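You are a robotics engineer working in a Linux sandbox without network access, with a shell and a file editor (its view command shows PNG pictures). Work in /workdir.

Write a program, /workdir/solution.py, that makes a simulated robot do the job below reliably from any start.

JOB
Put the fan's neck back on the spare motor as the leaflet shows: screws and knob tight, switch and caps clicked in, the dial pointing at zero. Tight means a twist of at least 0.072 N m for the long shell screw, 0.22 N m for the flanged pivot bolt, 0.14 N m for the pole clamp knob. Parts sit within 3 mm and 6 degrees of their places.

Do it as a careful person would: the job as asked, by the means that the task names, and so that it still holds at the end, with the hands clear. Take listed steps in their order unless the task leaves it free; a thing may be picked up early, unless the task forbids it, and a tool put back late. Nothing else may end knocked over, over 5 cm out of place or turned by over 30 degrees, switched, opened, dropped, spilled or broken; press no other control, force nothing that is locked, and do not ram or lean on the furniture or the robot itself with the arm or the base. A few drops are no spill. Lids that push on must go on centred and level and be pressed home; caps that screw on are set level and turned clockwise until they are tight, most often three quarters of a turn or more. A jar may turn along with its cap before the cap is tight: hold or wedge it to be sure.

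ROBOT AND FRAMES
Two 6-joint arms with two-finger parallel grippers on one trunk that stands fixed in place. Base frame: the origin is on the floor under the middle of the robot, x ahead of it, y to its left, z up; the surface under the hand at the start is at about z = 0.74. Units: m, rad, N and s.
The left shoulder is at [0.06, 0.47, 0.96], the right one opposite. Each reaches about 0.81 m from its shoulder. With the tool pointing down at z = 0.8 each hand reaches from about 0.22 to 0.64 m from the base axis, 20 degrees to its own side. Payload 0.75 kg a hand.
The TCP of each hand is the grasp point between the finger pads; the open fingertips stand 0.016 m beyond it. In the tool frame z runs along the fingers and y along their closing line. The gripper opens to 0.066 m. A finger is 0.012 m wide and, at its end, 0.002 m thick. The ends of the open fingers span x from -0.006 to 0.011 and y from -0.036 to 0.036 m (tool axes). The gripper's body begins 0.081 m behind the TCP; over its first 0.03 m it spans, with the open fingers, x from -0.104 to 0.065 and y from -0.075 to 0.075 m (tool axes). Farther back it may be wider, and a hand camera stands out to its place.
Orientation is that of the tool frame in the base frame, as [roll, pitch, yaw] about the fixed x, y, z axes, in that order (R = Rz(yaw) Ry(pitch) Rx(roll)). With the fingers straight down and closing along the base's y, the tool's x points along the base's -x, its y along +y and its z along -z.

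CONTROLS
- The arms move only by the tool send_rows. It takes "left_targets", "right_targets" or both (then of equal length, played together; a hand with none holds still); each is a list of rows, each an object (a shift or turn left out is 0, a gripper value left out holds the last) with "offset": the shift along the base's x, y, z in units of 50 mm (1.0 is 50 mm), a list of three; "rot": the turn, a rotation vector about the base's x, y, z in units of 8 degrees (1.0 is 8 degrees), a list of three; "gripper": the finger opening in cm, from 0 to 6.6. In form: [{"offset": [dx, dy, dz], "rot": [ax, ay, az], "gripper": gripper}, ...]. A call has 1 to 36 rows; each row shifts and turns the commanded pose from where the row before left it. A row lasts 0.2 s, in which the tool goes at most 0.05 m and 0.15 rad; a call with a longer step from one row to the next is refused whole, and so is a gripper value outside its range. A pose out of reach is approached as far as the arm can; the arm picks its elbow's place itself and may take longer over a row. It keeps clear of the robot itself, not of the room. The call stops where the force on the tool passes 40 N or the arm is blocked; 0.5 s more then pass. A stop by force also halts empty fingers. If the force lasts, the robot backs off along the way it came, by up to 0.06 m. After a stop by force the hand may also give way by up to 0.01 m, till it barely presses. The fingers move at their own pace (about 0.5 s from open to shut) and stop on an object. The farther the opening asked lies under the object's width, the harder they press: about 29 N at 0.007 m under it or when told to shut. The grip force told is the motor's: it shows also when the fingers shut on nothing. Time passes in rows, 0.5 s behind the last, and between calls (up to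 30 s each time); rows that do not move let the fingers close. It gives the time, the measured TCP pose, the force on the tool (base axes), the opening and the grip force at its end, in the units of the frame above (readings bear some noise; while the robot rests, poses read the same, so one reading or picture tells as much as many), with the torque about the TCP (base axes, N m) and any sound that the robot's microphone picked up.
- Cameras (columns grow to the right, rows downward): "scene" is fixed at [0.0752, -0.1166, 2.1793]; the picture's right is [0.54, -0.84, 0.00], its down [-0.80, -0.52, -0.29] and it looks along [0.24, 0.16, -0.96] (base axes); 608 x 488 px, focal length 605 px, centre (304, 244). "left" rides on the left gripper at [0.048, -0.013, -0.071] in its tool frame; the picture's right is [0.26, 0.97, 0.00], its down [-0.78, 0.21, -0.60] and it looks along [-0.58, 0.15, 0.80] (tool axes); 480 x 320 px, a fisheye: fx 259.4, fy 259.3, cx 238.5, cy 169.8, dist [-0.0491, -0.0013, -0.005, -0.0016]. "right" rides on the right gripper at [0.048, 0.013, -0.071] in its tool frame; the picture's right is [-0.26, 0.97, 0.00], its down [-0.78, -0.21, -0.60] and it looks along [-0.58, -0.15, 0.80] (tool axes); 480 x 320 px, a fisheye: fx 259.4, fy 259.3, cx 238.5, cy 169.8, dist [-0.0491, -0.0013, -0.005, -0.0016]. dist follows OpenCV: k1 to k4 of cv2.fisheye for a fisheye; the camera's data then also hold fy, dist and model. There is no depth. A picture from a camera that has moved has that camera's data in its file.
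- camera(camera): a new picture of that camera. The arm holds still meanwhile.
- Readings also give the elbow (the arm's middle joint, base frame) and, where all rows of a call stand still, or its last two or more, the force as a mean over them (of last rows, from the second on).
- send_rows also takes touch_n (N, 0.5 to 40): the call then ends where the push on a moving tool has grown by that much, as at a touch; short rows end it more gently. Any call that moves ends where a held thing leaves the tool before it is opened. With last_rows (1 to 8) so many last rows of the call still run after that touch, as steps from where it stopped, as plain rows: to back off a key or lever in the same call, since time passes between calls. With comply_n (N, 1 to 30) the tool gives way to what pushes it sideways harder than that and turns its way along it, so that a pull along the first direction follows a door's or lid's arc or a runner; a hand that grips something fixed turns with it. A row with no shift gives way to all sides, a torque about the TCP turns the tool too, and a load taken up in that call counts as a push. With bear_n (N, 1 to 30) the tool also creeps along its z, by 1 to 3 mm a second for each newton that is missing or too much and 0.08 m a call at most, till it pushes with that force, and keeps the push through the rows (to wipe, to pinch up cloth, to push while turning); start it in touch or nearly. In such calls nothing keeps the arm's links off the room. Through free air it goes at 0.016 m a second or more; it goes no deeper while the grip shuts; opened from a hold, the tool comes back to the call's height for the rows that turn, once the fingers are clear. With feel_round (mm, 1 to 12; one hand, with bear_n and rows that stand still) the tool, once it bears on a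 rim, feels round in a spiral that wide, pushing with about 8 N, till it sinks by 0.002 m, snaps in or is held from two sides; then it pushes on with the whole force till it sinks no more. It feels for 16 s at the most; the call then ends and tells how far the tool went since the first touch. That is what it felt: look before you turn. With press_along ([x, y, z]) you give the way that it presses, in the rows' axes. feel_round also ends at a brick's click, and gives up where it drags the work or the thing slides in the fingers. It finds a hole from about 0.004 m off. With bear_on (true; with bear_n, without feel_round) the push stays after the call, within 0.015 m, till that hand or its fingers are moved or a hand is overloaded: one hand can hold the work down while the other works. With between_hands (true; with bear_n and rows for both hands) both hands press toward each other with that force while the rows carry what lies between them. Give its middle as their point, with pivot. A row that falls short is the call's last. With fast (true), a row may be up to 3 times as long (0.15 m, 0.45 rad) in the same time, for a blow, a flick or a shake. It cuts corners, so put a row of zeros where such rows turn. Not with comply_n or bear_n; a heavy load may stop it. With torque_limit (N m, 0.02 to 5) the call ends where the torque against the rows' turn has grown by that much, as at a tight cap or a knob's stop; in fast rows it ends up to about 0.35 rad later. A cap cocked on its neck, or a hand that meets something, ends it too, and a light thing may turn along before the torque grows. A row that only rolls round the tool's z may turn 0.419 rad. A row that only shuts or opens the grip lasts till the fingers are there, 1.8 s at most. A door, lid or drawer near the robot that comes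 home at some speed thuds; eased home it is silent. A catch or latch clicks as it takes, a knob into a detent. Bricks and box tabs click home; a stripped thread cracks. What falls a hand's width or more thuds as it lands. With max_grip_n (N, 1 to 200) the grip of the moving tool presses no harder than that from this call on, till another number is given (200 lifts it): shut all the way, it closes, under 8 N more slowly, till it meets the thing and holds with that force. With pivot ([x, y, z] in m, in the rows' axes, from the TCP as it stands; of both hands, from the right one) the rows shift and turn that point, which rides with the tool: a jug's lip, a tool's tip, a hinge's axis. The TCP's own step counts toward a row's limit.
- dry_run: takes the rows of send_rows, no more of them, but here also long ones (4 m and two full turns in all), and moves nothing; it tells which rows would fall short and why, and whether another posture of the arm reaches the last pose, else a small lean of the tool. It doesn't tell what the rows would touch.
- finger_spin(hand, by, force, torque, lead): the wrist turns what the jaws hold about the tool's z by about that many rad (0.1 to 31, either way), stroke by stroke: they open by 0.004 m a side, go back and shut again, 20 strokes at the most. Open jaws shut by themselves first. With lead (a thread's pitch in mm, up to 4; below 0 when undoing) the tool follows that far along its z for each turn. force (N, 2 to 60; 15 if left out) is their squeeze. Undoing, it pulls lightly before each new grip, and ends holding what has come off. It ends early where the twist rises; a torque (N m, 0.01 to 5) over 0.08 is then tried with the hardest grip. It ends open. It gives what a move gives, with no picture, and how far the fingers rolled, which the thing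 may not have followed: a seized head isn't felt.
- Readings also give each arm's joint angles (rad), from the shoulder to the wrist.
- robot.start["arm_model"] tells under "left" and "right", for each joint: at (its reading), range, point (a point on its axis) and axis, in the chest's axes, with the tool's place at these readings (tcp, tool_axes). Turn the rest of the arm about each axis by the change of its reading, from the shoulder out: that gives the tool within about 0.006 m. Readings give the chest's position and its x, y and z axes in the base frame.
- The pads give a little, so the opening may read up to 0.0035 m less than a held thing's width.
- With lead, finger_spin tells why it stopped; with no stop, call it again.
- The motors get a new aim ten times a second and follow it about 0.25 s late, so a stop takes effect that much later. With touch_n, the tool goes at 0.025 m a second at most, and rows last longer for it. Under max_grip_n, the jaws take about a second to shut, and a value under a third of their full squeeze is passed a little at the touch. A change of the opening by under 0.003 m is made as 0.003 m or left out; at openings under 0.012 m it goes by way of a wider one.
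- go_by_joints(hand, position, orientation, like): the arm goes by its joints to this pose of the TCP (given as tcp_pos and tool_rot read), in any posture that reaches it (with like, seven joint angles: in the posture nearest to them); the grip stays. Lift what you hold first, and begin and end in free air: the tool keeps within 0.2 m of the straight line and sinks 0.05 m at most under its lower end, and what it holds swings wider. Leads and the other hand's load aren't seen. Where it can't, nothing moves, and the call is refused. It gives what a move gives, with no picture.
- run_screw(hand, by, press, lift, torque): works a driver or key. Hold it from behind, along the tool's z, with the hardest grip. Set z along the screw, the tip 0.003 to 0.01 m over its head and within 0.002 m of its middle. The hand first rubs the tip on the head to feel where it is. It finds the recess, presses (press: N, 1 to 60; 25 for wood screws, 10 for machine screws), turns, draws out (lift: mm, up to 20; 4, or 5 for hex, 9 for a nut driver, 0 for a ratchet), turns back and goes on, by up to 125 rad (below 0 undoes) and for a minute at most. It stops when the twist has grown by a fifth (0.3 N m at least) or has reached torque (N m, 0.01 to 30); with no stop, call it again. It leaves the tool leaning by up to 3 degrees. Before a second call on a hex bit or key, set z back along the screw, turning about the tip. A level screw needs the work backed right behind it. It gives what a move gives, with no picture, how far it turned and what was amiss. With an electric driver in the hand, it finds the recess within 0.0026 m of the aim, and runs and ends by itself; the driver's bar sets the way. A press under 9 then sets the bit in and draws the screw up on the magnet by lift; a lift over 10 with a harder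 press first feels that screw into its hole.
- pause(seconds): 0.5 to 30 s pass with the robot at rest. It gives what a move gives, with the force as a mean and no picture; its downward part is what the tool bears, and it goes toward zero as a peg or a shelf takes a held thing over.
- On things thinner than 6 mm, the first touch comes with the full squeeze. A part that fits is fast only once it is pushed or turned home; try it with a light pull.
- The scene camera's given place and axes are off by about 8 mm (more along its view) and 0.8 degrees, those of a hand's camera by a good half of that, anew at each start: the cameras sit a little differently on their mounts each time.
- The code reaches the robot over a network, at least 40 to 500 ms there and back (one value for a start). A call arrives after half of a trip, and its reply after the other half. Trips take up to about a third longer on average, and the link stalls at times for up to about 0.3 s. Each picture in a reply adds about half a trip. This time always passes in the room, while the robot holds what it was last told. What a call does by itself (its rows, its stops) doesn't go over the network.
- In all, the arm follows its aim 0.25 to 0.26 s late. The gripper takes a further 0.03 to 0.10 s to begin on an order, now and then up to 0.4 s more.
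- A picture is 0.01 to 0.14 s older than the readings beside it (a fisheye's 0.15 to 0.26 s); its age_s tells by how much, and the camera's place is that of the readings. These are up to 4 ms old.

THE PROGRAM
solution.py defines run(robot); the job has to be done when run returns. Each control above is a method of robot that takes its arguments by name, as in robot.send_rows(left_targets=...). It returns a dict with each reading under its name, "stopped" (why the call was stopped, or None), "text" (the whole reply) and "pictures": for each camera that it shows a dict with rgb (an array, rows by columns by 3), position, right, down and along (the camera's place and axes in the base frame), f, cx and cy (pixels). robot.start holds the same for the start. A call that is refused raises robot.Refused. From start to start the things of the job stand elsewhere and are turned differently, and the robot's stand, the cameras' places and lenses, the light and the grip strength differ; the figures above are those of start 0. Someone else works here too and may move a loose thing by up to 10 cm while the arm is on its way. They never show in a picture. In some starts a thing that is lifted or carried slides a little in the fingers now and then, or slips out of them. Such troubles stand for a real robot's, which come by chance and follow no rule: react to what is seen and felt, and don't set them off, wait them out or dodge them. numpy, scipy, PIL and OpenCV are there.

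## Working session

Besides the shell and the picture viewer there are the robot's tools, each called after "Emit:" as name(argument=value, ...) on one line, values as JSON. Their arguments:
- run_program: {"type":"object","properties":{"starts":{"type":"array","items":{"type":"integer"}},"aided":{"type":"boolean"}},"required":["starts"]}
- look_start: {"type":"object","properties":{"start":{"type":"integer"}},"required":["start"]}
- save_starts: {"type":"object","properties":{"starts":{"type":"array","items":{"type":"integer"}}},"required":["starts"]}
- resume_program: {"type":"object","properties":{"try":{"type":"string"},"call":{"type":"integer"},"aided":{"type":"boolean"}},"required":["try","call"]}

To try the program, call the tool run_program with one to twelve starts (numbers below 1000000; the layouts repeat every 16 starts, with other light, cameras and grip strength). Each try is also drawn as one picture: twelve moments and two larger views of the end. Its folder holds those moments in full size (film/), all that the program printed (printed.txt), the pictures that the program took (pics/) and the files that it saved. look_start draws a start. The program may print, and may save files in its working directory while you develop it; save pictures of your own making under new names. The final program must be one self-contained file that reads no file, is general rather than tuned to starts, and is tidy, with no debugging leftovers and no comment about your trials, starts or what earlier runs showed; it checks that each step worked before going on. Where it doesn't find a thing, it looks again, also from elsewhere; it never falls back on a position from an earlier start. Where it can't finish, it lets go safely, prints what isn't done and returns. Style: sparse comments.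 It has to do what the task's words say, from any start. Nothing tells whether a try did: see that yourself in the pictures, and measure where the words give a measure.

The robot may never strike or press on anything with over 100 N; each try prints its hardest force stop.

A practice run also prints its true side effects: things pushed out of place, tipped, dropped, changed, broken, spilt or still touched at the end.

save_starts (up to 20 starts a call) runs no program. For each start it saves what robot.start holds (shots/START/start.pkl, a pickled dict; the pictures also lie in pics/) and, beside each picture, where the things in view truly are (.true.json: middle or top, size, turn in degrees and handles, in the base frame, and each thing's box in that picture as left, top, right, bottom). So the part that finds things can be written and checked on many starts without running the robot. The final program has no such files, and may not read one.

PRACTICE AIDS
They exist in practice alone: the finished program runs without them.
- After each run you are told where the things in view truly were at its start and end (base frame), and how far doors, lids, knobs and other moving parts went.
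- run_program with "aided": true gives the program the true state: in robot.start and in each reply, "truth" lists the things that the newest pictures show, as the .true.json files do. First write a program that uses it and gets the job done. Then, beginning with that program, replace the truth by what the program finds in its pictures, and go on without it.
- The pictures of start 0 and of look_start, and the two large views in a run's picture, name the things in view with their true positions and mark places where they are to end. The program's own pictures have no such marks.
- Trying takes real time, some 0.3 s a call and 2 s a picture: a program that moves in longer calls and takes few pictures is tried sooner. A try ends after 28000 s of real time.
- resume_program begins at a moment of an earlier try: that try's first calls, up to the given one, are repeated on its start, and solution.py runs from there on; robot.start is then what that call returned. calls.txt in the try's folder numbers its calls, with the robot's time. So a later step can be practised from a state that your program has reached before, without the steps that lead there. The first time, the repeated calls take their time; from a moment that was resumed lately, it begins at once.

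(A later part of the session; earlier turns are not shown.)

```bash
cd /workdir; cat src/j_job.py; cat dev/m_job.py
```

```text
# ---------------------------------------------------------------- the job

PUSH = 32
TIGHTENED_AFTER = dict(screw2=("screw1", "screw2"), bolt=("bolt",))


def washer_shows(T, picture):
    """Whether a picture shows the red washer where the flange of a bolt at T would cover it."""
    X = apply(inv(picture.T) @ T, np.vstack([circle(radius, 25.3)[:, :3] for radius in (6, 7.5, 9)]))
    red, green, _ = cv2.remap(picture.rgb, picture.project(X)[None].astype("f4"), None, cv2.INTER_LINEAR)[0].T
    return np.mean((red > 1.6 * green) & ~picture.hidden(X, [])) > 0.08


class Job(Driving):
    def insert(self, arm, key, goal):
        """Sets the held part into its seat, feeling round for it where it doesn't go in; tells whether it did."""
        part, seat = arm.held, SEATS[key]
        spin = max(part.turns, key=lambda spin: np.trace(inv(goal) @ self.seat_of(key) @ spin))
        self.go(arm, self.hover(arm, goal @ inv(arm.grasp), arm.width, seat.entry - seat.drop + 18 * MM))
        arm.clicked = False
        for tries in range(12):
            self.check_seat(arm, key)
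            aside = 3 * peck(tries + 1) if seat.blind else peck(part.misses)
            goal = self.placing(arm, pose(aside + EZ * seat.drop) @ self.seat_of(key) @ spin[None], seat.lead)
            if goal is None:
                break
            T, lead = lifted(goal, -seat.drop) @ inv(arm.grasp), apply(arm.grasp, seat.lead)
            self.come_down(arm, lifted(T, seat.entry), 4 * MM, lead)
            note("picture", arm)
            arm.dip(lifted(T, seat.entry - 2.5 * MM), lead, 2)
            self.sink(arm, arm.height(T, lead) - (seat.drop or -1.5 * MM), lead)
            note("inserted", arm, T, lead)
            if arm.clicked or arm.height(T, lead) < seat.inside:
                if seat.push:
                    self.press(arm, PUSH, lead)
                    note("inserted", arm, T, lead)
                if seat.shallow and not arm.clicked:
                    break
                self.withdraw(arm)
                part.T, part.wound = self.seat_of(key) @ spin, 0
                return True
            part.misses += 1
            arm.glide(lifted(T, seat.entry + (8 + 6 * part.slender) * MM))
        arm.glide(self.hover(arm, arm.tool, arm.width, 10 * MM))
        return False

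    def press_home(self, key):
        """Presses on a part's top with the fingertips; tells whether it clicked."""
        height, opening = SEATS[key].push
        arm, T = self.stance(apply(self.seat_of(key), EZ * height))
        self.go(arm, self.hover(arm, T, opening), opening)
        self.come_down(arm, T, 8 * MM, TIP, within=1 * MM)
        arm.clicked = False
        self.sink(arm, 10 * MM, TIP)
        self.press(arm, PUSH, TIP)
        note("inserted", arm, T, TIP)
        self.withdraw(arm)
        return arm.clicked

    def paleness(self, part, T, pictures):
        """How much blue light the pixels of a part at T show, beside the palest ones in their pictures."""
        shares = []
        for picture in pictures:
            C = inv(picture.T) @ T
            rays = unit(apply(C, stencil(part)[0]))
            X = rays * np.minimum(part.shape.hit(inv(C)[:3, 3], rays @ C[:3, :3]), 1)[:, None]
            uv, blue = picture.project(X), picture.rgb[..., 2]
            u, v = uv[picture.inside(uv) & ~picture.hidden(X, self.things(part))].round().astype(int).T
            shares += list(blue[v, u] / np.percentile(blue, 98))
        return np.median(shares) if len(shares) > 8 else 0

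    def recognise(self, part, T, pictures, mm, degrees):
        """A fit about a pose. An empty seat may have a part's outline, so it counts for nothing where a dark part would look pale."""
        fit = Fit(part.shape, T, part.doubt(T, mm, degrees), pictures, self.things(part), (3, 2, 1))
        if part.colour in (BLACK, RED, BROWN) and self.paleness(part, fit.T, pictures) > 0.45:
            fit.score = 0.0
        return fit

    def astray(self, part, T, pictures, guesses):
        """The best fit of a part that may be off a pose; the more guesses, the farther off it is sought."""
        middle, size = apply(T, part.shape.middle), part.shape.radius / 12
        starts = [T, *(pose(size * (d[:3] * [1, 1, 0.5] + EZ)) @ about(middle, d[3:] * 10 * DEG) @ T for d in DRAWS[1:guesses])]
        return max((self.recognise(part, start, pictures, 3, 6) for start in starts), key=lambda fit: fit.score * fit.count ** 0.3)

    def seated(self, arm, key):
        """Looks whether a part sits in its place, in doubt from other sides too; if not, its pose is what the pictures show."""
        part, seat, pictures = self.parts[key], SEATS[key], [self.look(arm)]
        T = lifted(part.T, seat.thread.proud(part.wound) if seat.thread else 0)
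        for again, least in ((True, 0.3), (False, 0.2)):
            home = self.recognise(part, T, pictures, (0.6, 0.6, 0.6 + 2 * bool(seat.thread)), 1)
            astray = self.astray(part, T, pictures, 1 if again or seat.thread else 24)
            note("refine", part, pictures, home)
            note("refine", part, pictures, astray)
            near = norm(apply(astray.T - T, part.shape.middle)) < 2.5 * MM and angle(astray.T[:3, 2], T[:3, 2]) < 5
            good = home.score > max(least, 0.75 * astray.score) or near and astray.score > least
            good = good and not (key == "bolt" and washer_shows(home.T, pictures[0]))
            if good or not again:
                part.T = home.T if good else astray.T if astray.score > 0.18 else None
                part.sure = astray.score > 0.35 and (part.shape.radius > 28 * MM or not part.fumbles)
                return good
            pictures += self.tour(part.over(T, 15 * MM)[None], np.ones(1), 2, 0.12)

    def confirm(self, arm, key):
        self.parts[key].fitted = self.seated(arm, key) and (not SEATS[key].push or self.press_home(key))
        return self.parts[key].fitted

    def seats(self, key):
        return lifted(self.seat_of(key), SEATS[key].drop) @ self.parts[key].turns

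    def crowding(self, arm, key):
        """A cost for each way to feed a part onto the pivot, by how near the hand comes to the neck, which swings off its saddle at a touch."""
        neck = [(part.shape, part.T) for part in (self.parts["upper"], self.parts["switch"]) if part.fitted and not SEATS[key].base]
        spare = self.clearance(arm, arm.joints(self.seats(key) @ inv(arm.grasp)), arm.width + 4 * MM, neck)
        return (1 - spare / (10 * MM)) ** 2

    def advance(self, key):
        """Moves a part one leg toward its seat; tells whether it is in there now."""
        part, seat = self.parts[key], SEATS[key]
        if part.fitted:
            return True
        if part.T is None:
            self.regain(part)
        if any(arm.held is self.driver for arm in self.arms) or self.hampered(part):
            self.clear_block()
        take, stops = self.route(part, self.seats(key))
        note("route", part, take, stops)
        if self.roll_nearer(part, take.cost):
            return False
        if not np.isfinite(take.cost):
            return self.make_room(key)
        self.take(part, take)
        goal = None if stops else self.placing(take.arm, self.seats(key), seat.lead, self.crowding(take.arm, key))
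        if goal is None or not self.insert(take.arm, key, goal):
            self.set_down(take.arm, stops or self.stops(part, self.seats(key), self.things()))
            if goal is not None and part.deceptive:
                self.regain(part)
            return False
        part.fitted, part.presses = take.arm.clicked, part.presses + bool(seat.push)
        return part.fitted or part.presses > 3 or self.confirm(take.arm, key)

    def move_aside(self, key, obstacles=()):
        part = self.parts[key]
        take = self.snatch(part, self.things(part))
        note("route", part, take, True)
        if self.roll_nearer(part, take.cost):
            return False
        if not np.isfinite(take.cost):
            return self.make_room(key)
        things = [*self.things(), *obstacles]
        self.take(part, take)
        poses, there, _ = self.stops(part, part.T[None], things, (0.3, 0.38, -0.25))
        self.set_down(take.arm, (poses, there, 3 * (poses[:, 0, 2, 2] != part.stays[0][2, 2])))
        return True

    def make_room(self, key):
        """Moves the loose part aside that lies nearest to one which can't be taken."""
        part = self.parts[key]
        gaps = {k: self.distance(apply(part.T, part.points), [(p.shape, p.T)]).min() for k, p in self.parts.items()
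                if p is not part and p.T is not None and not p.fitted and k not in SCREW_HOLES}
        for other in sorted(gaps, key=gaps.get):
            if gaps[other] < FAR and np.isfinite(self.snatch(self.parts[other], self.things(self.parts[other])).cost):
                self.persist(other, self.move_aside)
                return False
        raise Trouble(f"there is no way to take the {part.name}")

    def clear_cradle(self):
        """Moves the parts aside that the shells would come to stand over."""
        lower = self.seat_of("lower")
        shells = [(self.parts["lower"].shape, lower), (self.parts["upper"].shape, lower @ SEATS["upper"].T)]
        fixed = self.things(*self.parts.values())
        for key, part in self.parts.items():
            if part.T is None or part.fitted or key in ("lower", *SCREW_HOLES):
                continue
            if self.distance(apply(part.T, part.points), shells, 0.13).min() < 0.12:
                later = self.snatch(part, fixed + shells[:1 + (SEATS[key].base != "lower")], 4)
                if later.cost > self.snatch(part, fixed, 4).cost + 2:
                    self.persist(key, functools.partial(self.move_aside, obstacles=shells))

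    def standing_driver(self):
        return self.wobble, self.bench.T @ DRIVER_HOLE

    def hampered(self, part):
        """Whether the right hand could take a loose part much more easily with the screwdriver out of its block."""
        if part.T is None or part.fitted or norm((part.T - self.standing_driver()[1])[:2, 3]) > 0.25:
            return False
        things = self.things(part, self.driver)
        cost = self.snatch(part, [*things, self.standing_driver()], 4, self.arms).cost
        note("hampered", part.name, float(cost))
        return cost > 4 and cost > self.snatch(part, things, 6, self.arms[1:]).cost + 2.5

    def clear_block(self):
        """Fetches the parts from behind the screwdriver while the left hand holds that aside, and then puts it back."""
        def hold_aside(_):
            arm = self.wield_driver()
            self.hold_out(arm, arm.true(self.parked(arm)))
            return True

        for key in [key for key, part in self.parts.items() if self.hampered(part)]:
            self.persist(None, hold_aside)
            self.persist(key, functools.partial(self.move_aside, obstacles=[self.standing_driver()]))
        self.persist(None, lambda _: self.stow_driver())

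    def free_hand(self, arm, seats):
        """Sets down what a hand still holds after a mishap, unless it may have caught hold of something else; tells whether it did."""
        self.unsnag(arm)
        if arm.held is not None:
            arm.grip(0)
            alone = self.distance(apply(arm.tool, TIP), self.things()) > 12 * MM
            if arm.width > EMPTY and (alone or abs(arm.width - arm.span) < 2.5 * MM):
                arm.glide(self.hover(arm, arm.tool, arm.width, 10 * MM))
                self.check_grasp(arm, self.look(arm))
                self.set_down(arm, self.stops(arm.held, seats, self.things()))
                return True
        self.withdraw(arm)
        return False

    def retrieve_driver(self):
        """Finds the dropped screwdriver and stands it in its block again."""
        driver, homes = self.driver, self.bench.T @ DRIVER_HOLE @ self.driver.turns
        for arm in self.arms:
            if arm.held is not None or arm is self.busy:
                self.free_hand(arm, homes)
        self.regain(driver)
        for _ in range(5):
            if angle(driver.T[:3, 2], EZ) < 15:
                self.dropped = False
                return
            take, stops = self.route(driver, homes)
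            note("route", driver, take, stops)
            if np.isfinite(take.cost):
                self.take(driver, take)
                goal = None if stops else self.placing(take.arm, homes, EZ * COLLAR)
                if goal is None:
                    self.set_down(take.arm, stops or self.stops(driver, homes, self.things()))
                else:
                    self.sheathe_driver(take.arm, driver.facing(homes[0], goal))
        raise Trouble("the screwdriver has dropped")

    def recover(self, key):
        """Frees the hands after a mishap, and finds the part again if the step was about one."""
        part, arm = self.parts.get(key), self.busy
        holders = [arm for arm in self.arms if arm.held is self.driver]
        self.dropped |= bool(holders) and all(arm.width < EMPTY for arm in holders)
        if self.dropped:
            return self.retrieve_driver()
        if holders == [arm]:
            return self.leave_in_block(arm) if arm is self.arms[1] and self.in_hole(arm, arm.tool, 18 * MM) else arm.rise(12 * MM)
        if not all(map(self.is_parked, holders)):
            return
        if self.free_hand(arm, key and self.seats(key)) or part is None or part.fitted:
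            return
        part.sure, seat = False, self.seat_of(key)
        if part.T is not None and norm(apply(part.T - seat, part.shape.middle)[:2]) < max(8 * MM, part.shape.radius / 3):
            part.T = max(seat @ part.turns, key=lambda T: np.trace(inv(T) @ part.T))
            self.confirm(arm, key)
        if not (part.fitted or part.sure):
            self.regain(part)

    def persist(self, key, step):
        """Repeats a step till it tells that it is done, recovering from mishaps between."""
        mishaps, troubled = [], False
        note("key", key)
        for _ in range(20):
            try:
                if troubled:
                    self.recover(key)
                troubled = False
                if step(key):
                    return
            except (Trouble, self.robot.Refused) as trouble:
                note("TROUBLE", trouble)
                mishaps.append(str(trouble))
                troubled = True
                if len(mishaps) > 9 or mishaps.count(mishaps[-1]) > 4:
                    break
        raise Trouble(mishaps[-1] if mishaps else f"the {self.parts[key].name} doesn't go into its place")

    def mount(self, key):
        return self.advance(key) and (not SEATS[key].thread or self.twirl(key))

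    def fit_part(self, key):
        if key == "lower":
            self.clear_cradle()
        self.persist(key, self.mount)
        if not self.parts[key].fitted:
            raise Trouble(f"the {self.parts[key].name} sits in its place but doesn't click")
        for fastener in TIGHTENED_AFTER.get(key, ()):
            note("snapshot", "drive_" + fastener)
            self.persist(fastener, self.drive)

    def clear_hands(self):
        """Puts away whatever the hands hold, and takes them clear of the work."""
        with contextlib.suppress(Trouble, self.robot.Refused):
            if all(arm.held in (None, self.driver) for arm in self.arms):
                self.stow_driver()
        for arm in sorted(self.arms, key=lambda arm: arm is not self.busy):
            self.busy = arm
            with contextlib.suppress(Trouble, self.robot.Refused):
                if arm.held is not None:
                    self.set_down(arm, self.stops(arm.held, arm.held.T[None], self.things()))
            with contextlib.suppress(Trouble, self.robot.Refused):
                self.park(arm)


def run(robot):
    job, steps = Job(robot), list(SEATS)
    try:
        job.survey()
        while steps:
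            job.fit_part(steps[0])
            steps.pop(0)
        print("The neck is on the motor.")
    except (Trouble, robot.Refused) as trouble:
        print(f"Stopped: {trouble}. Not done: {', '.join(job.parts[key].name for key in steps)}.")
    job.clear_hands()
def main(job):
    if not CFG.get('state'):
        job.survey()
        for k,p in job.parts.items(): say('seen',k,p.sure,'MISSING' if p.T is None else off_truth(p,p.T))
    if CFG.get('first'): exec(CFG['first'],globals(),dict(job=job))
    for key in CFG.get('steps',list(SEATS)):
        snapshot(key)
        try:
            if key in CFG.get('exp',()):
                if not job.parts[key].fitted: job.persist(key,job.advance)
                snapshot('turn_'+key); globals()['exp_'+key](job)
            else: job.fit_part(key)
        except Exception as e:
            say('FAILED',key,e if isinstance(e,Trouble) else traceback.format_exc()); print('FAILED',key,str(e)[:80])
            if any(a.held is job.driver for a in job.arms): break
            try: job.withdraw(job.busy)
            except Exception as e: say('no withdraw',e)
            if key in('lower','upper'): break
        if SPY.truth: say('RESULT',key,off_truth(job.parts[key],job.seat_of(key)))
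    job.clear_hands()
def exp_screw2(job):
    if job.arms[0].held is None:
        for k in('screw1','screw2'): job.persist(k,job.twirl); snapshot('twirled')
        job.wield_driver(); snapshot('wield')
    for k in('screw1','screw2'): job.persist(k,job.drive)
    snapshot('stow'); job.stow_driver()
def exp_drop(job,where):
    state=dict(first=True)
    def step(key):
        if state.pop('first',None):
            job.draw_driver(); arm=job.arms[1]
            if where=='carry': job.go(arm,pose(job.bench.T[:3,3]*[0,1,0]+[0.36,-0.2,TABLE+0.09]-(arm.tool@arm.grasp)[:3,3])@arm.tool)
            if where in('meet','cradle'): job.pass_left(); arm=job.arms[0]
            if where=='cradle': job.go(arm,job.stance(apply(job.bench.T,[-0.08,-0.07,0.13]),arm.grasp[:3,3],0.014,[arm])[1])
            snapshot('drop'); arm.grip(0.06); arm.play([arm.aim]*5); arm.grip(0); job.busy=arm
            raise Trouble('dropped on purpose')
        say('RETRIEVED'); job.wield_driver(); return job.stow_driver()
    try: job.persist('bolt',step)
    except Trouble as e: say('FAILED',e)
def _dropper():
    follow,settle=Arm.follow,Arm.settle
    def due(arm,mode):
        if arm.held is None or JOB is None: return None
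        key=[k for k,p in dict(JOB.parts,driver=JOB.driver).items() if p is arm.held][0]; d=CFG.get('drops',{}).get(key)
        return (key,d[1]) if d and d[0]==mode else None
    def let_go(arm,key,path=None):
        w=arm.width; del CFG['drops'][key]; say('DROP',key,(apply(inv(JOB.bench.T)@arm.tool,PAD))*1000)
        if path: follow(arm,path,w+0.012,free=False)
        else: arm.grip(w+0.012)
        arm.play([arm.aim]*2); arm.grip(0); raise Trouble('dropped on purpose')
    def new_follow(arm,path,*a,**k):
        import sys
        caller=sys._getframe(1).f_code.co_name; d=due(arm,'travel' if caller=='travel' else 'lift')
        if d and len(path)>2:
            n=int(np.clip(round(d[1]*len(path)),1,len(path)-1)); follow(arm,path[:n],free=False); let_go(arm,d[0],path[n:n+1])
        return follow(arm,path,*a,**k)
    def new_settle(arm,*a,**k):
        d=due(arm,'down')
        if d:
            arm.glide(pose(np.array([*d[1],4])*MM)@arm.tool); let_go(arm,d[0])
        return settle(arm,*a,**k)
    Arm.follow,Arm.settle=new_follow,new_settle
_dropper()
if CFG.get('nodrive'): TIGHTENED_AFTER.clear()
def shot(job,arm,part,name):
    p=arm.picture(); cv2.imwrite('ov/%04d_%s.jpg'%(SPY.n,name),p.rgb[::-1,::-1,::-1].clip(0,255).astype('u1'))
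    for t in true_of(part) or (): say('TRUE',name,np.array(t['centre'])*1000,'tilt',t['tilt'],'yaw',t['yaw'],'w %.1f'%(arm.width*1000))
def exp_take(job,key,ring=True):
    import sys
    if ring: job.fit_part('ring')
    part,grip=job.parts[key],Arm.grip
    def new(arm,opening,*a,**k):
        if sys._getframe(1).f_code.co_name=='take' and opening==0:
            shot(job,arm,part,'before'); snapshot('grip'); grip(arm,opening,*a,**k); shot(job,arm,part,'after')
        else: grip(arm,opening,*a,**k)
    Arm.grip=new
    snapshot('take'); take=job.snatch(part,job.things(part)); note('route',part,take,True); pickle.dump((take.arm.side,*take[2:],part.T),open('take.pkl','wb'))
    say('bite',part.bite(take.tool[None],part.widths[take.grip][None])*1000)
    try: job.take(part,take); print('TOOK')
    except Trouble as e: say('FAILED',e); print('FAILED',e)
    shot(job,take.arm,part,'lifted'); raise SystemExit
def exp_soft(job,force,then=None):
    part,arm=job.parts['sleeve'],job.arms[0]; T=arm.tool; row={"offset":[0,0,0],"rot":[0,0,0]}
    def squeeze(f):
        arm.moved(arm.aim,arm.robot.send_rows(left_targets=[dict(row,gripper=0)]+[row]*3,max_grip_n=f)); shot(job,arm,part,'after%d'%f); say('force',SPY.last['left_finger_force'])
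    squeeze(force)
    if then: squeeze(then)
    arm.held,arm.grasp=part,inv(arm.tool)@part.T
    try: arm.glide(job.hover(arm,arm.tool,0.052,30*MM),10*MM,rest=1)
    except Trouble as e: say('FAILED',e)
    shot(job,arm,part,'lifted'); squeeze(200); print(open('log.txt').read()); raise SystemExit
```

```bash
cd /workdir; cat src/d_arm.py; cat dev/q9.py dev/q10.py | head -70
```

```text
# ---------------------------------------------------------------- an arm

DOWN = turn(EY, 180)
PAD = np.array([3.0, 0, 13.0]) * MM
TIP = np.array([0, 0, 15.4]) * MM
WIDEST = 66 * MM
REACH = 0.6
# A joint hangs by SAG, trails its aim by PLAY in the way it last moved, and gives by 1 / STIFFNESS under a torque.
SAG = np.array([0, 20.0, 8.0, 0, 1.0, 0]) * 1e-3
PLAY = np.array([2.5, 15.0, 6.0, 3.0, 3.5, 3.0]) * 1e-3
LEEWAY = np.array([0.05, 0.003, 0.05, 0.05, 0.05, 0.05])
TICK = 1.6e-3
STIFFNESS = np.array([200.0, 430, 430, 100, 100, 50])
ROLL_STIFFNESS = 9.3
# Doubt about the arm's base, its joints' zeros and the camera's mount.
DOUBT = np.r_[np.array([20, 20, 7]) * MM, np.array([0.4, 0.4, 2, 0.6, 0.6, 0.6, 2.5, 2.5, 2.5]) * DEG, [3.5 * MM] * 3, [0.45 * DEG] * 3]
FINGERS = {side: finger_shape(side) for side in (1, -1)}
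FAT_FINGERS = {side: finger_shape(side, 0.9) for side in (1, -1)}


class Trouble(Exception):
    """A step went otherwise than planned."""


def spun(axis, angles):
    """Rotations about one coordinate axis, as a stack of poses."""
    i, j = (axis + 1) % 3, (axis + 2) % 3
    T = np.zeros(np.shape(angles) + (4, 4)) + np.eye(4)
    T[..., i, i] = T[..., j, j] = np.cos(angles)
    T[..., j, i] = np.sin(angles)
    T[..., i, j] = -T[..., j, i]
    return T


def small_log(T):
    w = [T[..., 2, 1] - T[..., 1, 2], T[..., 0, 2] - T[..., 2, 0], T[..., 1, 0] - T[..., 0, 1]]
    return np.concatenate([T[..., :3, 3], np.stack(w, -1) / 2], -1)


def lifted(T, height):
    return pose(EZ * height) @ T


def between(A, B, share):
    return pose(A[:3, 3] + share * (B[:3, 3] - A[:3, 3]), rot(share * rotvec(B[:3, :3] @ A[:3, :3].T)) @ A[:3, :3])


class Arm:
    """Kinematics, calibration and motion. Poses are true ones; joint values are as the motors read them."""

    def __init__(self, robot, side):
        self.robot, self.side = robot, side
        model, chest = robot.start["arm_model"][side], np.array(robot.start["chest position"])
        self.shoulder, elbow, wrist = np.array(model["point"])[[1, 3, 5]] + chest
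        tool = pose(model["tcp"] + chest, np.array(model["tool_axes"]).T)
        self.links = norm(elbow - self.shoulder), norm(wrist - elbow), norm(tool[:3, 3] - wrist)
        self.forget()
        real = [0, 1, 3, 4, 5, 6]
        q = self.nominal_joints(tool)
        self.signs = np.sign((self.jacobian(q)[3:].T * np.array(model["axis"])[real]).sum(1))
        self.zeros = q - self.signs * np.array(model["at"])[real]
        self.limits = np.sort(self.zeros + self.signs * np.array(model["range"])[real].T, 0) + [[1], [-1]] * LEEWAY
        self.read(robot.start)
        self.lens = Picture(robot.start["pictures"][side])
        self.mount = inv(self.nominal(self.q)) @ self.lens.T
        self.aim, self.way, self.lag = self.q, np.zeros(6), -SAG
        self.held, self.grasp, self.span, self.clicked, self.snags = None, None, 0.0, False, []

    # kinematics

    def chain(self, q):
        """Frames at the elbow, the wrist and the tool."""
        upper, fore, hand = (pose(EX * length) for length in self.links)
        elbow = pose(self.shoulder) @ spun(2, q[..., 0]) @ spun(1, q[..., 1]) @ upper
        wrist = elbow @ spun(1, q[..., 2]) @ fore
        return elbow, wrist, wrist @ spun(0, q[..., 3]) @ spun(1, q[..., 4]) @ spun(0, q[..., 5]) @ (hand @ spun(1, np.pi / 2))

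    def nominal(self, q):
        return self.chain(q)[2]

    def nominal_joints(self, T):
        upper, fore, hand = self.links
        v = T[..., :3, 3] - hand * T[..., :3, 2] - self.shoulder
        waist = np.arctan2(v[..., 1], v[..., 0])
        elbow = np.arccos(np.clip(((v * v).sum(-1) - upper ** 2 - fore ** 2) / (2 * upper * fore), -1, 1))
        shoulder = -np.arctan2(v[..., 2], np.hypot(v[..., 0], v[..., 1])) - np.arctan2(fore * np.sin(elbow), upper + fore * np.cos(elbow))
        M = spun(1, -shoulder - elbow) @ spun(2, -waist) @ T @ spun(1, -np.pi / 2)
        wrist = np.arctan2(M[..., 1, 0], -M[..., 2, 0]), np.arccos(np.clip(M[..., 0, 0], -1, 1)), np.arctan2(M[..., 0, 1], M[..., 0, 2])
        return np.stack([waist, shoulder, elbow, *wrist], -1)

    def base(self, errors):
        return pose(self.shoulder) @ exp(errors[:6]) @ pose(-self.shoulder)

    def true(self, q, errors=None):
        errors = self.errors if errors is None else errors
        return self.base(errors) @ self.nominal(q + errors[6:12])

    def joints(self, T):
        return self.nominal_joints(inv(self.base(self.errors)) @ T) - self.errors[6:12]

    def stretch(self, q):
        upper, fore, _ = self.links
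        return np.sqrt(upper ** 2 + fore ** 2 + 2 * upper * fore * np.cos(q[..., 2]))

    def unsteadiness(self, q):
        """The nearer the arm is to being straight, the more its elbow jitters."""
        return 8 * np.exp((self.stretch(q) - REACH) / (30 * MM))

    def allows(self, q):
        within = ((q > self.limits[0]) & (q < self.limits[1])).all(-1)
        return within & (self.stretch(q) < REACH) & (self.stretch(q) > 0.17) & (q[..., 4] > 0.2) & (np.abs(q[..., [0, 3]]) < 1.9).all(-1)

    def jacobian(self, q, point=(0, 0, 0)):
        """How a point of the tool moves and turns with each joint, in the room's axes."""
        T = self.true(q + np.vstack([np.zeros(6), np.eye(6) * 1e-6])) @ pose(point)
        return adjoint(pose(R=T[0, :3, :3])) @ small_log(inv(T[0]) @ T[1:]).T / 1e-6

    @property
    def tool(self):
        return self.true(self.q)

    @property
    def load(self):
        """Points of the held part in the tool's frame."""
        return np.zeros((0, 3)) if self.held is None else apply(self.grasp, self.held.points)

    # calibration

    def forget(self):
        self.errors, self.doubt, self.sightings = np.zeros(18), np.diag(DOUBT ** 2), []

    def eye(self, q, errors=None):
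        """The camera's pose in the room, or without joint values in the tool's frame."""
        errors = self.errors if errors is None else errors
        mount = self.mount @ exp(errors[12:])
        return mount if q is None else self.true(q, errors) @ mount

    def eye_jacobian(self, q):
        back = np.linalg.inv(self.eye(q))
        return np.stack([small_log(back @ self.eye(q, self.errors + e)) for e in np.eye(18) * 1e-6], -1) / 1e-6

    def compare(self, picture, shape, T, others, carried=False, **search):
        """Fits a shape whose pose T is known, in the room or on the tool, within the doubt about the camera."""
        A, J = adjoint(inv(T) @ picture.T), self.eye_jacobian(None if carried else picture.q)
        return Fit(shape, T, A @ (2 * J @ self.doubt @ J.T + spread(0.4, 0.12)) @ A.T, [picture], others, **search)

    def learn(self, picture, T, fit, carried=False):
        """Takes a good fit as a measurement of where the camera truly is."""
        if fit.count < 60 or fit.score < 0.27:
            return False
        q, A = None if carried else picture.q, adjoint(inv(fit.T) @ picture.T)
        information = 0.3 * A.T @ fit.information @ A
        information = np.linalg.solve(np.eye(6) + information @ spread(0.15, 0.05), information)
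        self.sightings.append((q, self.eye(q) @ inv(picture.T) @ T @ inv(fit.T) @ picture.T, information))
        self.calibrate()
        self.place(picture)
        return True

    def recentre(self):
        """Shifts and turns all sightings so that the arm's base stands at its own place; returns that change."""
        change = inv(self.base(self.errors * np.isin(range(18), (0, 1, 5))))
        self.sightings = [(q, T if q is None else change @ T, information) for q, T, information in self.sightings]
        self.calibrate()
        return change

    def calibrate(self):
        groups = [[s for s in self.sightings if (s[0] is None) == carried] for carried in (False, True)]
        for _ in range(3):
            H, b = np.diag(DOUBT ** -2), -self.errors / DOUBT ** 2
            for group in filter(None, groups):
                q, seen, information = zip(*group)
                q = None if q[0] is None else np.array(q)
                miss = small_log(np.linalg.inv(self.eye(q)) @ np.array(seen))
                J = np.broadcast_to(self.eye_jacobian(q), (len(miss), 6, 18))
                chi = np.einsum("ni,nij,nj->n", miss, information, miss)
                weighted = J.transpose(0, 2, 1) @ (np.array(information) / np.sqrt(1 + chi / 8)[:, None, None])
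                H, b = H + (weighted @ J).sum(0), b + (weighted @ miss[..., None]).sum(0)[:, 0]
            self.doubt = np.linalg.inv(H)
            self.errors = self.errors + self.doubt @ b

    def place(self, picture):
        picture.T = self.eye(picture.q)
        back = inv(self.eye(None))
        picture.blockers[:2] = [(FAT_FINGERS[s], back @ pose(EY * s * picture.width / 2)) for s in (1, -1)]

    def picture(self):
        picture = Picture(self.robot.camera(camera=self.side)["pictures"][self.side])
        picture.q, picture.width, picture.arm = self.q, self.width, self
        self.place(picture)
        return picture

    def sight_fingers(self, picture):
        solids = [Hull(s.corners / MM + [0, side * picture.width / MM / 2, 0], i == 0)
                  for side in (1, -1) for i, s in enumerate(FINGERS[side].solids)]
        picture.blockers = []
        fit = self.compare(picture, Shape(solids), self.true(picture.q), [], carried=True, **WIDE_SEARCH)
        self.learn(picture, self.true(picture.q), fit, carried=True)
        self.place(picture)

    # motion

    def read(self, reply):
        self.q = self.zeros + self.signs * np.delete(reply[self.side + "_joint angles"], 2)
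        self.width = reply[self.side + "_width"]
        self.force, self.torque = np.array(reply[self.side + "_contact_force"]), np.array(reply[self.side + "_ft_torque"])

    def aim_for(self, q, way=0):
        """The aim under which the joints come to rest at q, having moved a given way; the shoulder's load grows with reach."""
        load = np.ones(6)
        load[1] = (self.links[0] * np.cos(q[1]) + self.links[1] * np.cos(q[1] + q[2])) / 0.48
        return q + (self.lag + PLAY * way) * load

    def jump(self, q, mend=True):
        """Goes by the joints, after which the aim is known exactly, whereas rows let it drift."""
        T = self.nominal(q)
        angles = np.arctan2(T[2, 1], T[2, 2]), -np.arcsin(T[2, 0]), np.arctan2(T[1, 0], T[0, 0])
        like = np.insert((q - self.zeros) * self.signs, 2, 0)
        self.moved(q, self.robot.go_by_joints(hand=self.side, position=T[:3, 3].tolist(), orientation=np.array(angles).tolist(),
                                              like=like.tolist()), mend)

    def moved(self, aim, reply, mend=True):
        self.read(reply)
        self.aim = aim
        self.clicked |= any(line.startswith("heard") and ("snap" in line or "click" in line) for line in reply["text"].splitlines())
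        if reply["stopped"]:
            self.aim, self.way = self.q, np.zeros(6)
            self.snags.append(self.tool[:3, 3])
            if mend:
                with contextlib.suppress(self.robot.Refused):
                    self.jump(self.aim_for(self.q), mend=False)
            raise Trouble(f"the {self.side} arm was stopped")

    def play(self, aims, opening=None, fast=False):
        """Sends joint aims as rows."""
        steps = []
        for a, b in zip([self.aim, *aims], aims):
            way = log(inv(self.nominal(a)) @ self.nominal(b))
            steps += list(np.linspace(a, b, 2 + int(max(norm(way[:3]) / 0.048, norm(way[3:]) / (0.42 if fast else 0.145))))[1:])
        for first in range(0, len(steps), 36):
            part = np.array(steps[first:first + 36])
            T = self.nominal(np.vstack([self.aim, part]))
            rows = [{"offset": ((B[:3, 3] - A[:3, 3]) / 0.05).round(9).tolist(),
                     "rot": (rotvec(B[:3, :3] @ A[:3, :3].T) / (8 * DEG)).round(9).tolist()} for A, B in zip(T, T[1:])]
            if opening is not None:
                rows[0]["gripper"] = float(np.clip(opening * 100, 0, 6.6))
            self.moved(part[-1], self.robot.send_rows(**{self.side + "_targets": rows}, fast=fast))

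    def follow(self, path, opening=None, rest=0, free=True):
        """Moves the joints along a path. In free air, what they fall short by is made up for in later moves."""
        aims, start = [], self.q
        for before, q in zip([start, *path], path):
            self.way = np.clip(self.way + (q - before) / 0.0005, -1, 1)
            aims.append(self.aim_for(q, self.way))
        self.play(aims + aims[-1:] * rest, opening)
        if free:
            short = (path[-1] - self.q) * (np.abs(self.q - start) > 0.006)
            self.lag = np.clip(self.lag + 0.2 * short, -SAG - PLAY, -SAG + PLAY)

    def nudge(self, step, relax=False, ticks=1):
        """A small step of some joints; one that sticks gets a further tick each time. Relaxed, the others don't creep."""
        way = np.sign(step)
        change = way * np.maximum(way * (self.aim_for(self.q + step, 0.85 * way) - self.aim), ticks * TICK)
        if relax:
            change = np.where(way, change, self.aim_for(self.q) - self.aim)
        self.way = np.where(way, way, self.way * (not relax))
        try:
            self.jump(self.aim + change)
        except self.robot.Refused:
            note("refused")
            self.play([self.aim + change])

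    def grip(self, opening):
        self.play([self.aim], opening)

    def roll(self, by, point=TIP):
        """Rolls the hand clockwise about the line from the wrist through a point of the tool."""
        axis = unit(point + EZ * self.links[2])
        q = self.joints(self.tool @ np.array([about(point, axis * a) for a in np.linspace(0, by, 2 + int(abs(by) / 0.34))]))
        self.play(list(self.aim + np.unwrap(q, axis=0)[1:] - q[0]), fast=True)

    def twist(self):
        """The torque with which the hand rolls clockwise, from how far it trails its aim."""
        return (self.aim[5] - self.q[5]) * ROLL_STIFFNESS

    def paced(self, a, b):
        """A straight way in joint space, cut into rows."""
        shares = np.linspace(0, 1, 41)
        T = self.nominal(a + shares[:, None] * (b - a))
        steps = small_log(np.linalg.inv(T[:-1]) @ T[1:])
        time = np.r_[0, np.cumsum(np.maximum(np.linalg.norm(steps[:, :3], axis=1) / 0.032, np.linalg.norm(steps[:, 3:], axis=1) / 0.1))]
        return list(a + np.interp(np.linspace(0, time[-1], int(time[-1]) + 2)[1:], time, shares)[:, None] * (b - a))

    def glide(self, T, pace=6 * MM, **how):
        """Moves the tool in a straight line."""
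        start = self.tool
        way = log(inv(start) @ T)
        n = 1 + int(max(norm(way[:3]) / pace, norm(way[3:]) / 0.08))
        path = self.joints(np.array([between(start, T, (i + 1) / n) for i in range(n)]))
        if (self.stretch(path) > REACH + 4 * MM).any() or np.abs(np.diff([self.q, *path], axis=0)).max() > 1:
            raise Trouble("that lies out of reach")
        self.follow(list(path), **how)

    def settle(self, T, point=PAD, within=0.45 * MM, height=None, tries=9):
        """Sets the wrist so that the shoulder alone, in going down, takes a point of the tool to its place in T.

        With a tolerance for the height, the elbow takes it there instead, which it does in finer steps.
        """
        joints = [1 if height is None else 2, 3, 4, 5]
        for left in range(tries, -1, -1):
            miss = apply(T, point) - apply(self.tool, point)
            twist = rotvec(T[:3, :3] @ self.tool[:3, :3].T)[2]
            J = self.jacobian(self.q, point)[[0, 1, 2, 5]]
            if height is not None and (abs(miss[2]) < height or left < tries / 2):
                miss[2] = 0
            step, A = np.zeros(6), J[:, joints]
            step[joints] = np.linalg.solve(A.T @ A + 0.01 ** 2 * np.eye(4), A.T @ np.r_[miss, twist])
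            off = np.abs(step) * np.r_[0, 0, 0, np.linalg.norm(J[:2, 3:5], axis=0), 0.045] / within
            off[2] = 0 if height is None else abs(miss[2]) / height
            if off.max() < 1 or not left:
                return
            if left < tries - 1 and angle(self.tool[:3, 2], T[:3, 2]) > 5:
                raise Trouble("something is in the hand's way")
            step *= off >= 1
            if 0 < abs(step[3]) < 0.005:
                step[0], step[3] = step[3] * (J[:2, 3] @ J[:2, 0]) / (J[:2, 0] @ J[:2, 0]), 0
            self.nudge(step, relax=True)

    def trim(self, T, point=PAD, within=1 * MM):
        """Brings all joints to their values for T, till a point of the tool is in its place."""
        for _ in range(6):
            step = self.joints(T) - self.q
            if norm(apply(T, point) - apply(self.tool, point)) < within or np.abs(step).max() < 1.5 * TICK:
                return
            self.nudge(step * (np.abs(step) > 1.5 * TICK), relax=True)

    def draw_out(self, height, step):
        """Lifts a thing out of a narrow hole, each joint aiming only a little ahead, so that it doesn't wedge."""
        T = self.tool
        for _ in range(40):
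            risen = max(self.height(T), 0)
            if risen > height:
                return
            way = self.joints(lifted(T, 1.2 * risen + step)) - self.q
            self.nudge(way * (np.abs(way) > TICK), relax=True)
            note("sink", self, T, PAD)
            if self.force[2] < -16:
                self.nudge(np.zeros(6), relax=True)
                self.rise(3 * MM)
        raise Trouble("it sticks in its hole")

    def rise(self, height, point=PAD):
        """Lifts the tool by the shoulder alone."""
        T = lifted(self.tool, height)
        for _ in range(6):
            if self.height(T, point) < -0.25 * height:
                self.nudge(np.eye(6)[1] * self.height(T, point) / -self.jacobian(self.q, point)[2, 1], ticks=2)

    def height(self, T, point=PAD):
        return (apply(self.tool, point) - apply(T, point))[2]

    def bears(self):
        return self.force[2] > 8

    def dip(self, T, point=PAD, ticks=1):
        """Lowers the tool by the shoulder till it bears or is down at T; tells how far above T it is then."""
        for _ in range(14):
            left = self.height(T, point)
            if left < 0.6 * MM or self.bears():
                break
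            self.nudge(np.eye(6)[1] * min(left, 3 * MM) / -self.jacobian(self.q, point)[2, 1], ticks=ticks)
            note("sink", self, T, point)
        return self.height(T, point)
from lib import *
def load(run,st):
    S=pickle.load(open('/workdir/runs/%s/state_%s.pkl'%(run,st),'rb')); job=Job(Stub(S['start'])); job.bench.T=S['bench']
    for k,v in S['parts'].items(): job.parts[k].T,job.parts[k].sure,job.parts[k].fitted=v
    job.leaflet.T=S['leaflet']; job.driver.T=S['driver']
    for a,x in zip(job.arms,S['arms']): a.__dict__.update(x)
    return job
def tell(job,part,t):
    if t.arm is None: return 'none'
    w=part.widths[t.grip]; T=t.tool; L=inv(part.T)@T; q=t.arm.joints(T)
    tips=[apply(T,TIP+PAD*EX+EY*s*w/2)-apply(part.T,part.shape.middle) for s in(1,-1)]
    return 'cost %.1f %s w %.0f op %.0f tilt %.0f head %.0f slope %.0f askew %.0f bite %.1f room %.1f (own %.1f) stretch %.0f tips %s %s'%(t.cost,t.arm.side,w*1e3,t.opening*1e3,angle(T[:3,2],-EZ),heading(T[:3,2]),np.degrees(np.arcsin(T[2,1])),np.degrees(np.arccos(abs(L[2,1]))),part.bite(T[None],np.array([w]))[0]*1e3,job.clearance(t.arm,q[None],t.opening,job.things(part))[0]*1e3,job.clearance(t.arm,q[None],t.opening,[(part.shape,part.T)])[0]*1e3,t.arm.stretch(q)*1e3,(tips[0]*1e3).round(),(tips[1]*1e3).round())
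if __name__=='__main__':
  for run in sys.argv[2:]:
    job=load(run,'lower'); part=job.parts[sys.argv[1]]; print(run,apply(part.T,part.shape.middle)*1e3,'axis',heading(part.T[:3,2]))
    for i in range(3):
        print(' ',tell(job,part,job.snatch(part,job.things(part))))
    print('  R',tell(job,part,job.snatch(part,job.things(part),9,job.arms[1:])))
    print('  R-drv',tell(job,part,job.snatch(part,job.things(part,job.driver),9,job.arms[1:])))
    print('  L-sw',tell(job,part,job.snatch(part,job.things(part,job.parts['switch'],job.parts['screw1'],job.parts['screw2']),9,job.arms[:1])))
from q9 import *
def draw(part,T,name,w=0.054):
    im=np.full((250,480,3),255,'u1'); c=apply(part.T,part.shape.middle); ax=part.T[:3,2]*np.sign(part.T[1,2]); u=unit(np.cross(ax,EZ)); k=4200
    for i,end in enumerate((1,-1)):
        o=np.array([130+240*i,160]); f=lambda P:np.round(o+k*np.stack([(P-c)@u,-(P-c)@EZ],-1)).astype(int)
        for r in (0.013,0.0159): cv2.circle(im,tuple(o),int(r*k),(0,0,0),1,cv2.LINE_AA)
        s=np.sign(T[:3,1]@ax)*end; y=T[:3,1]
        P=apply(T,np.array([[-3.4-16*.7,0,-24],[-3.4,0,15.6],[8.6,0,15.6],[8.6+12.4*.7,0,-24]])*MM)
        P=P+np.outer((end*0.0265-(P[1:3].mean(0)-c)@ax)/(y@ax)*np.ones(4),y)
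        cv2.polylines(im,[f(P)],False,(0,0,255),1,cv2.LINE_AA)
        for p in P: cv2.putText(im,'%.0f'%(((p-c)@ax*end-0.0265)*1e3),tuple(f(p)),0,0.4,(255,0,0),1)
    cv2.putText(im,name,(3,14),0,0.42,(0,100,0),1); return im
def sheet(ims,n=3):
    while len(ims)%n: ims.append(ims[0]*0)
    cv2.imwrite('/tmp/a.png',np.vstack([np.hstack(ims[i:i+n]) for i in range(0,len(ims),n)]))
def at_grip(run):
    job=load(run,'grip'); S=pickle.load(open('/workdir/runs/%s/state_grip.pkl'%run,'rb')); f=open('/workdir/runs/%s/calls.pkl'%run,'rb')
    while True:
        n,name,k,r=pickle.load(f)
        if 'left_joint angles' in r or 'left_joint_angles' in r: last=r
        if n>=S['n']: break
    job.arms[0].read(last); part=job.parts['sleeve']
    t=[t for t in S['truth'] if 'sleeve' in t['name']][0]; part.T[:3,3]=apply(job.bench.T@inv(true_bench(S['truth'])),np.array(t['centre']))
    return job,part,job.arms[0].tool
if __name__=='__main__':
    ims=[]
    for run in sys.argv[1:]:
        job,part,T=at_grip(run); log_=open('/workdir/runs/%s/log.txt'%run).read()
        ims.append(draw(part,T,'%s %s tilt %.0f head %.0f slope %.0f'%(run,'FAIL' if 'FAILED' in log_ else 'ok',angle(T[:3,2],-EZ),heading(T[:3,2]),T[2,1]/DEG)))
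    sheet(ims); print(job.arms[0].links,sum(job.arms[0].links[:2]))
```

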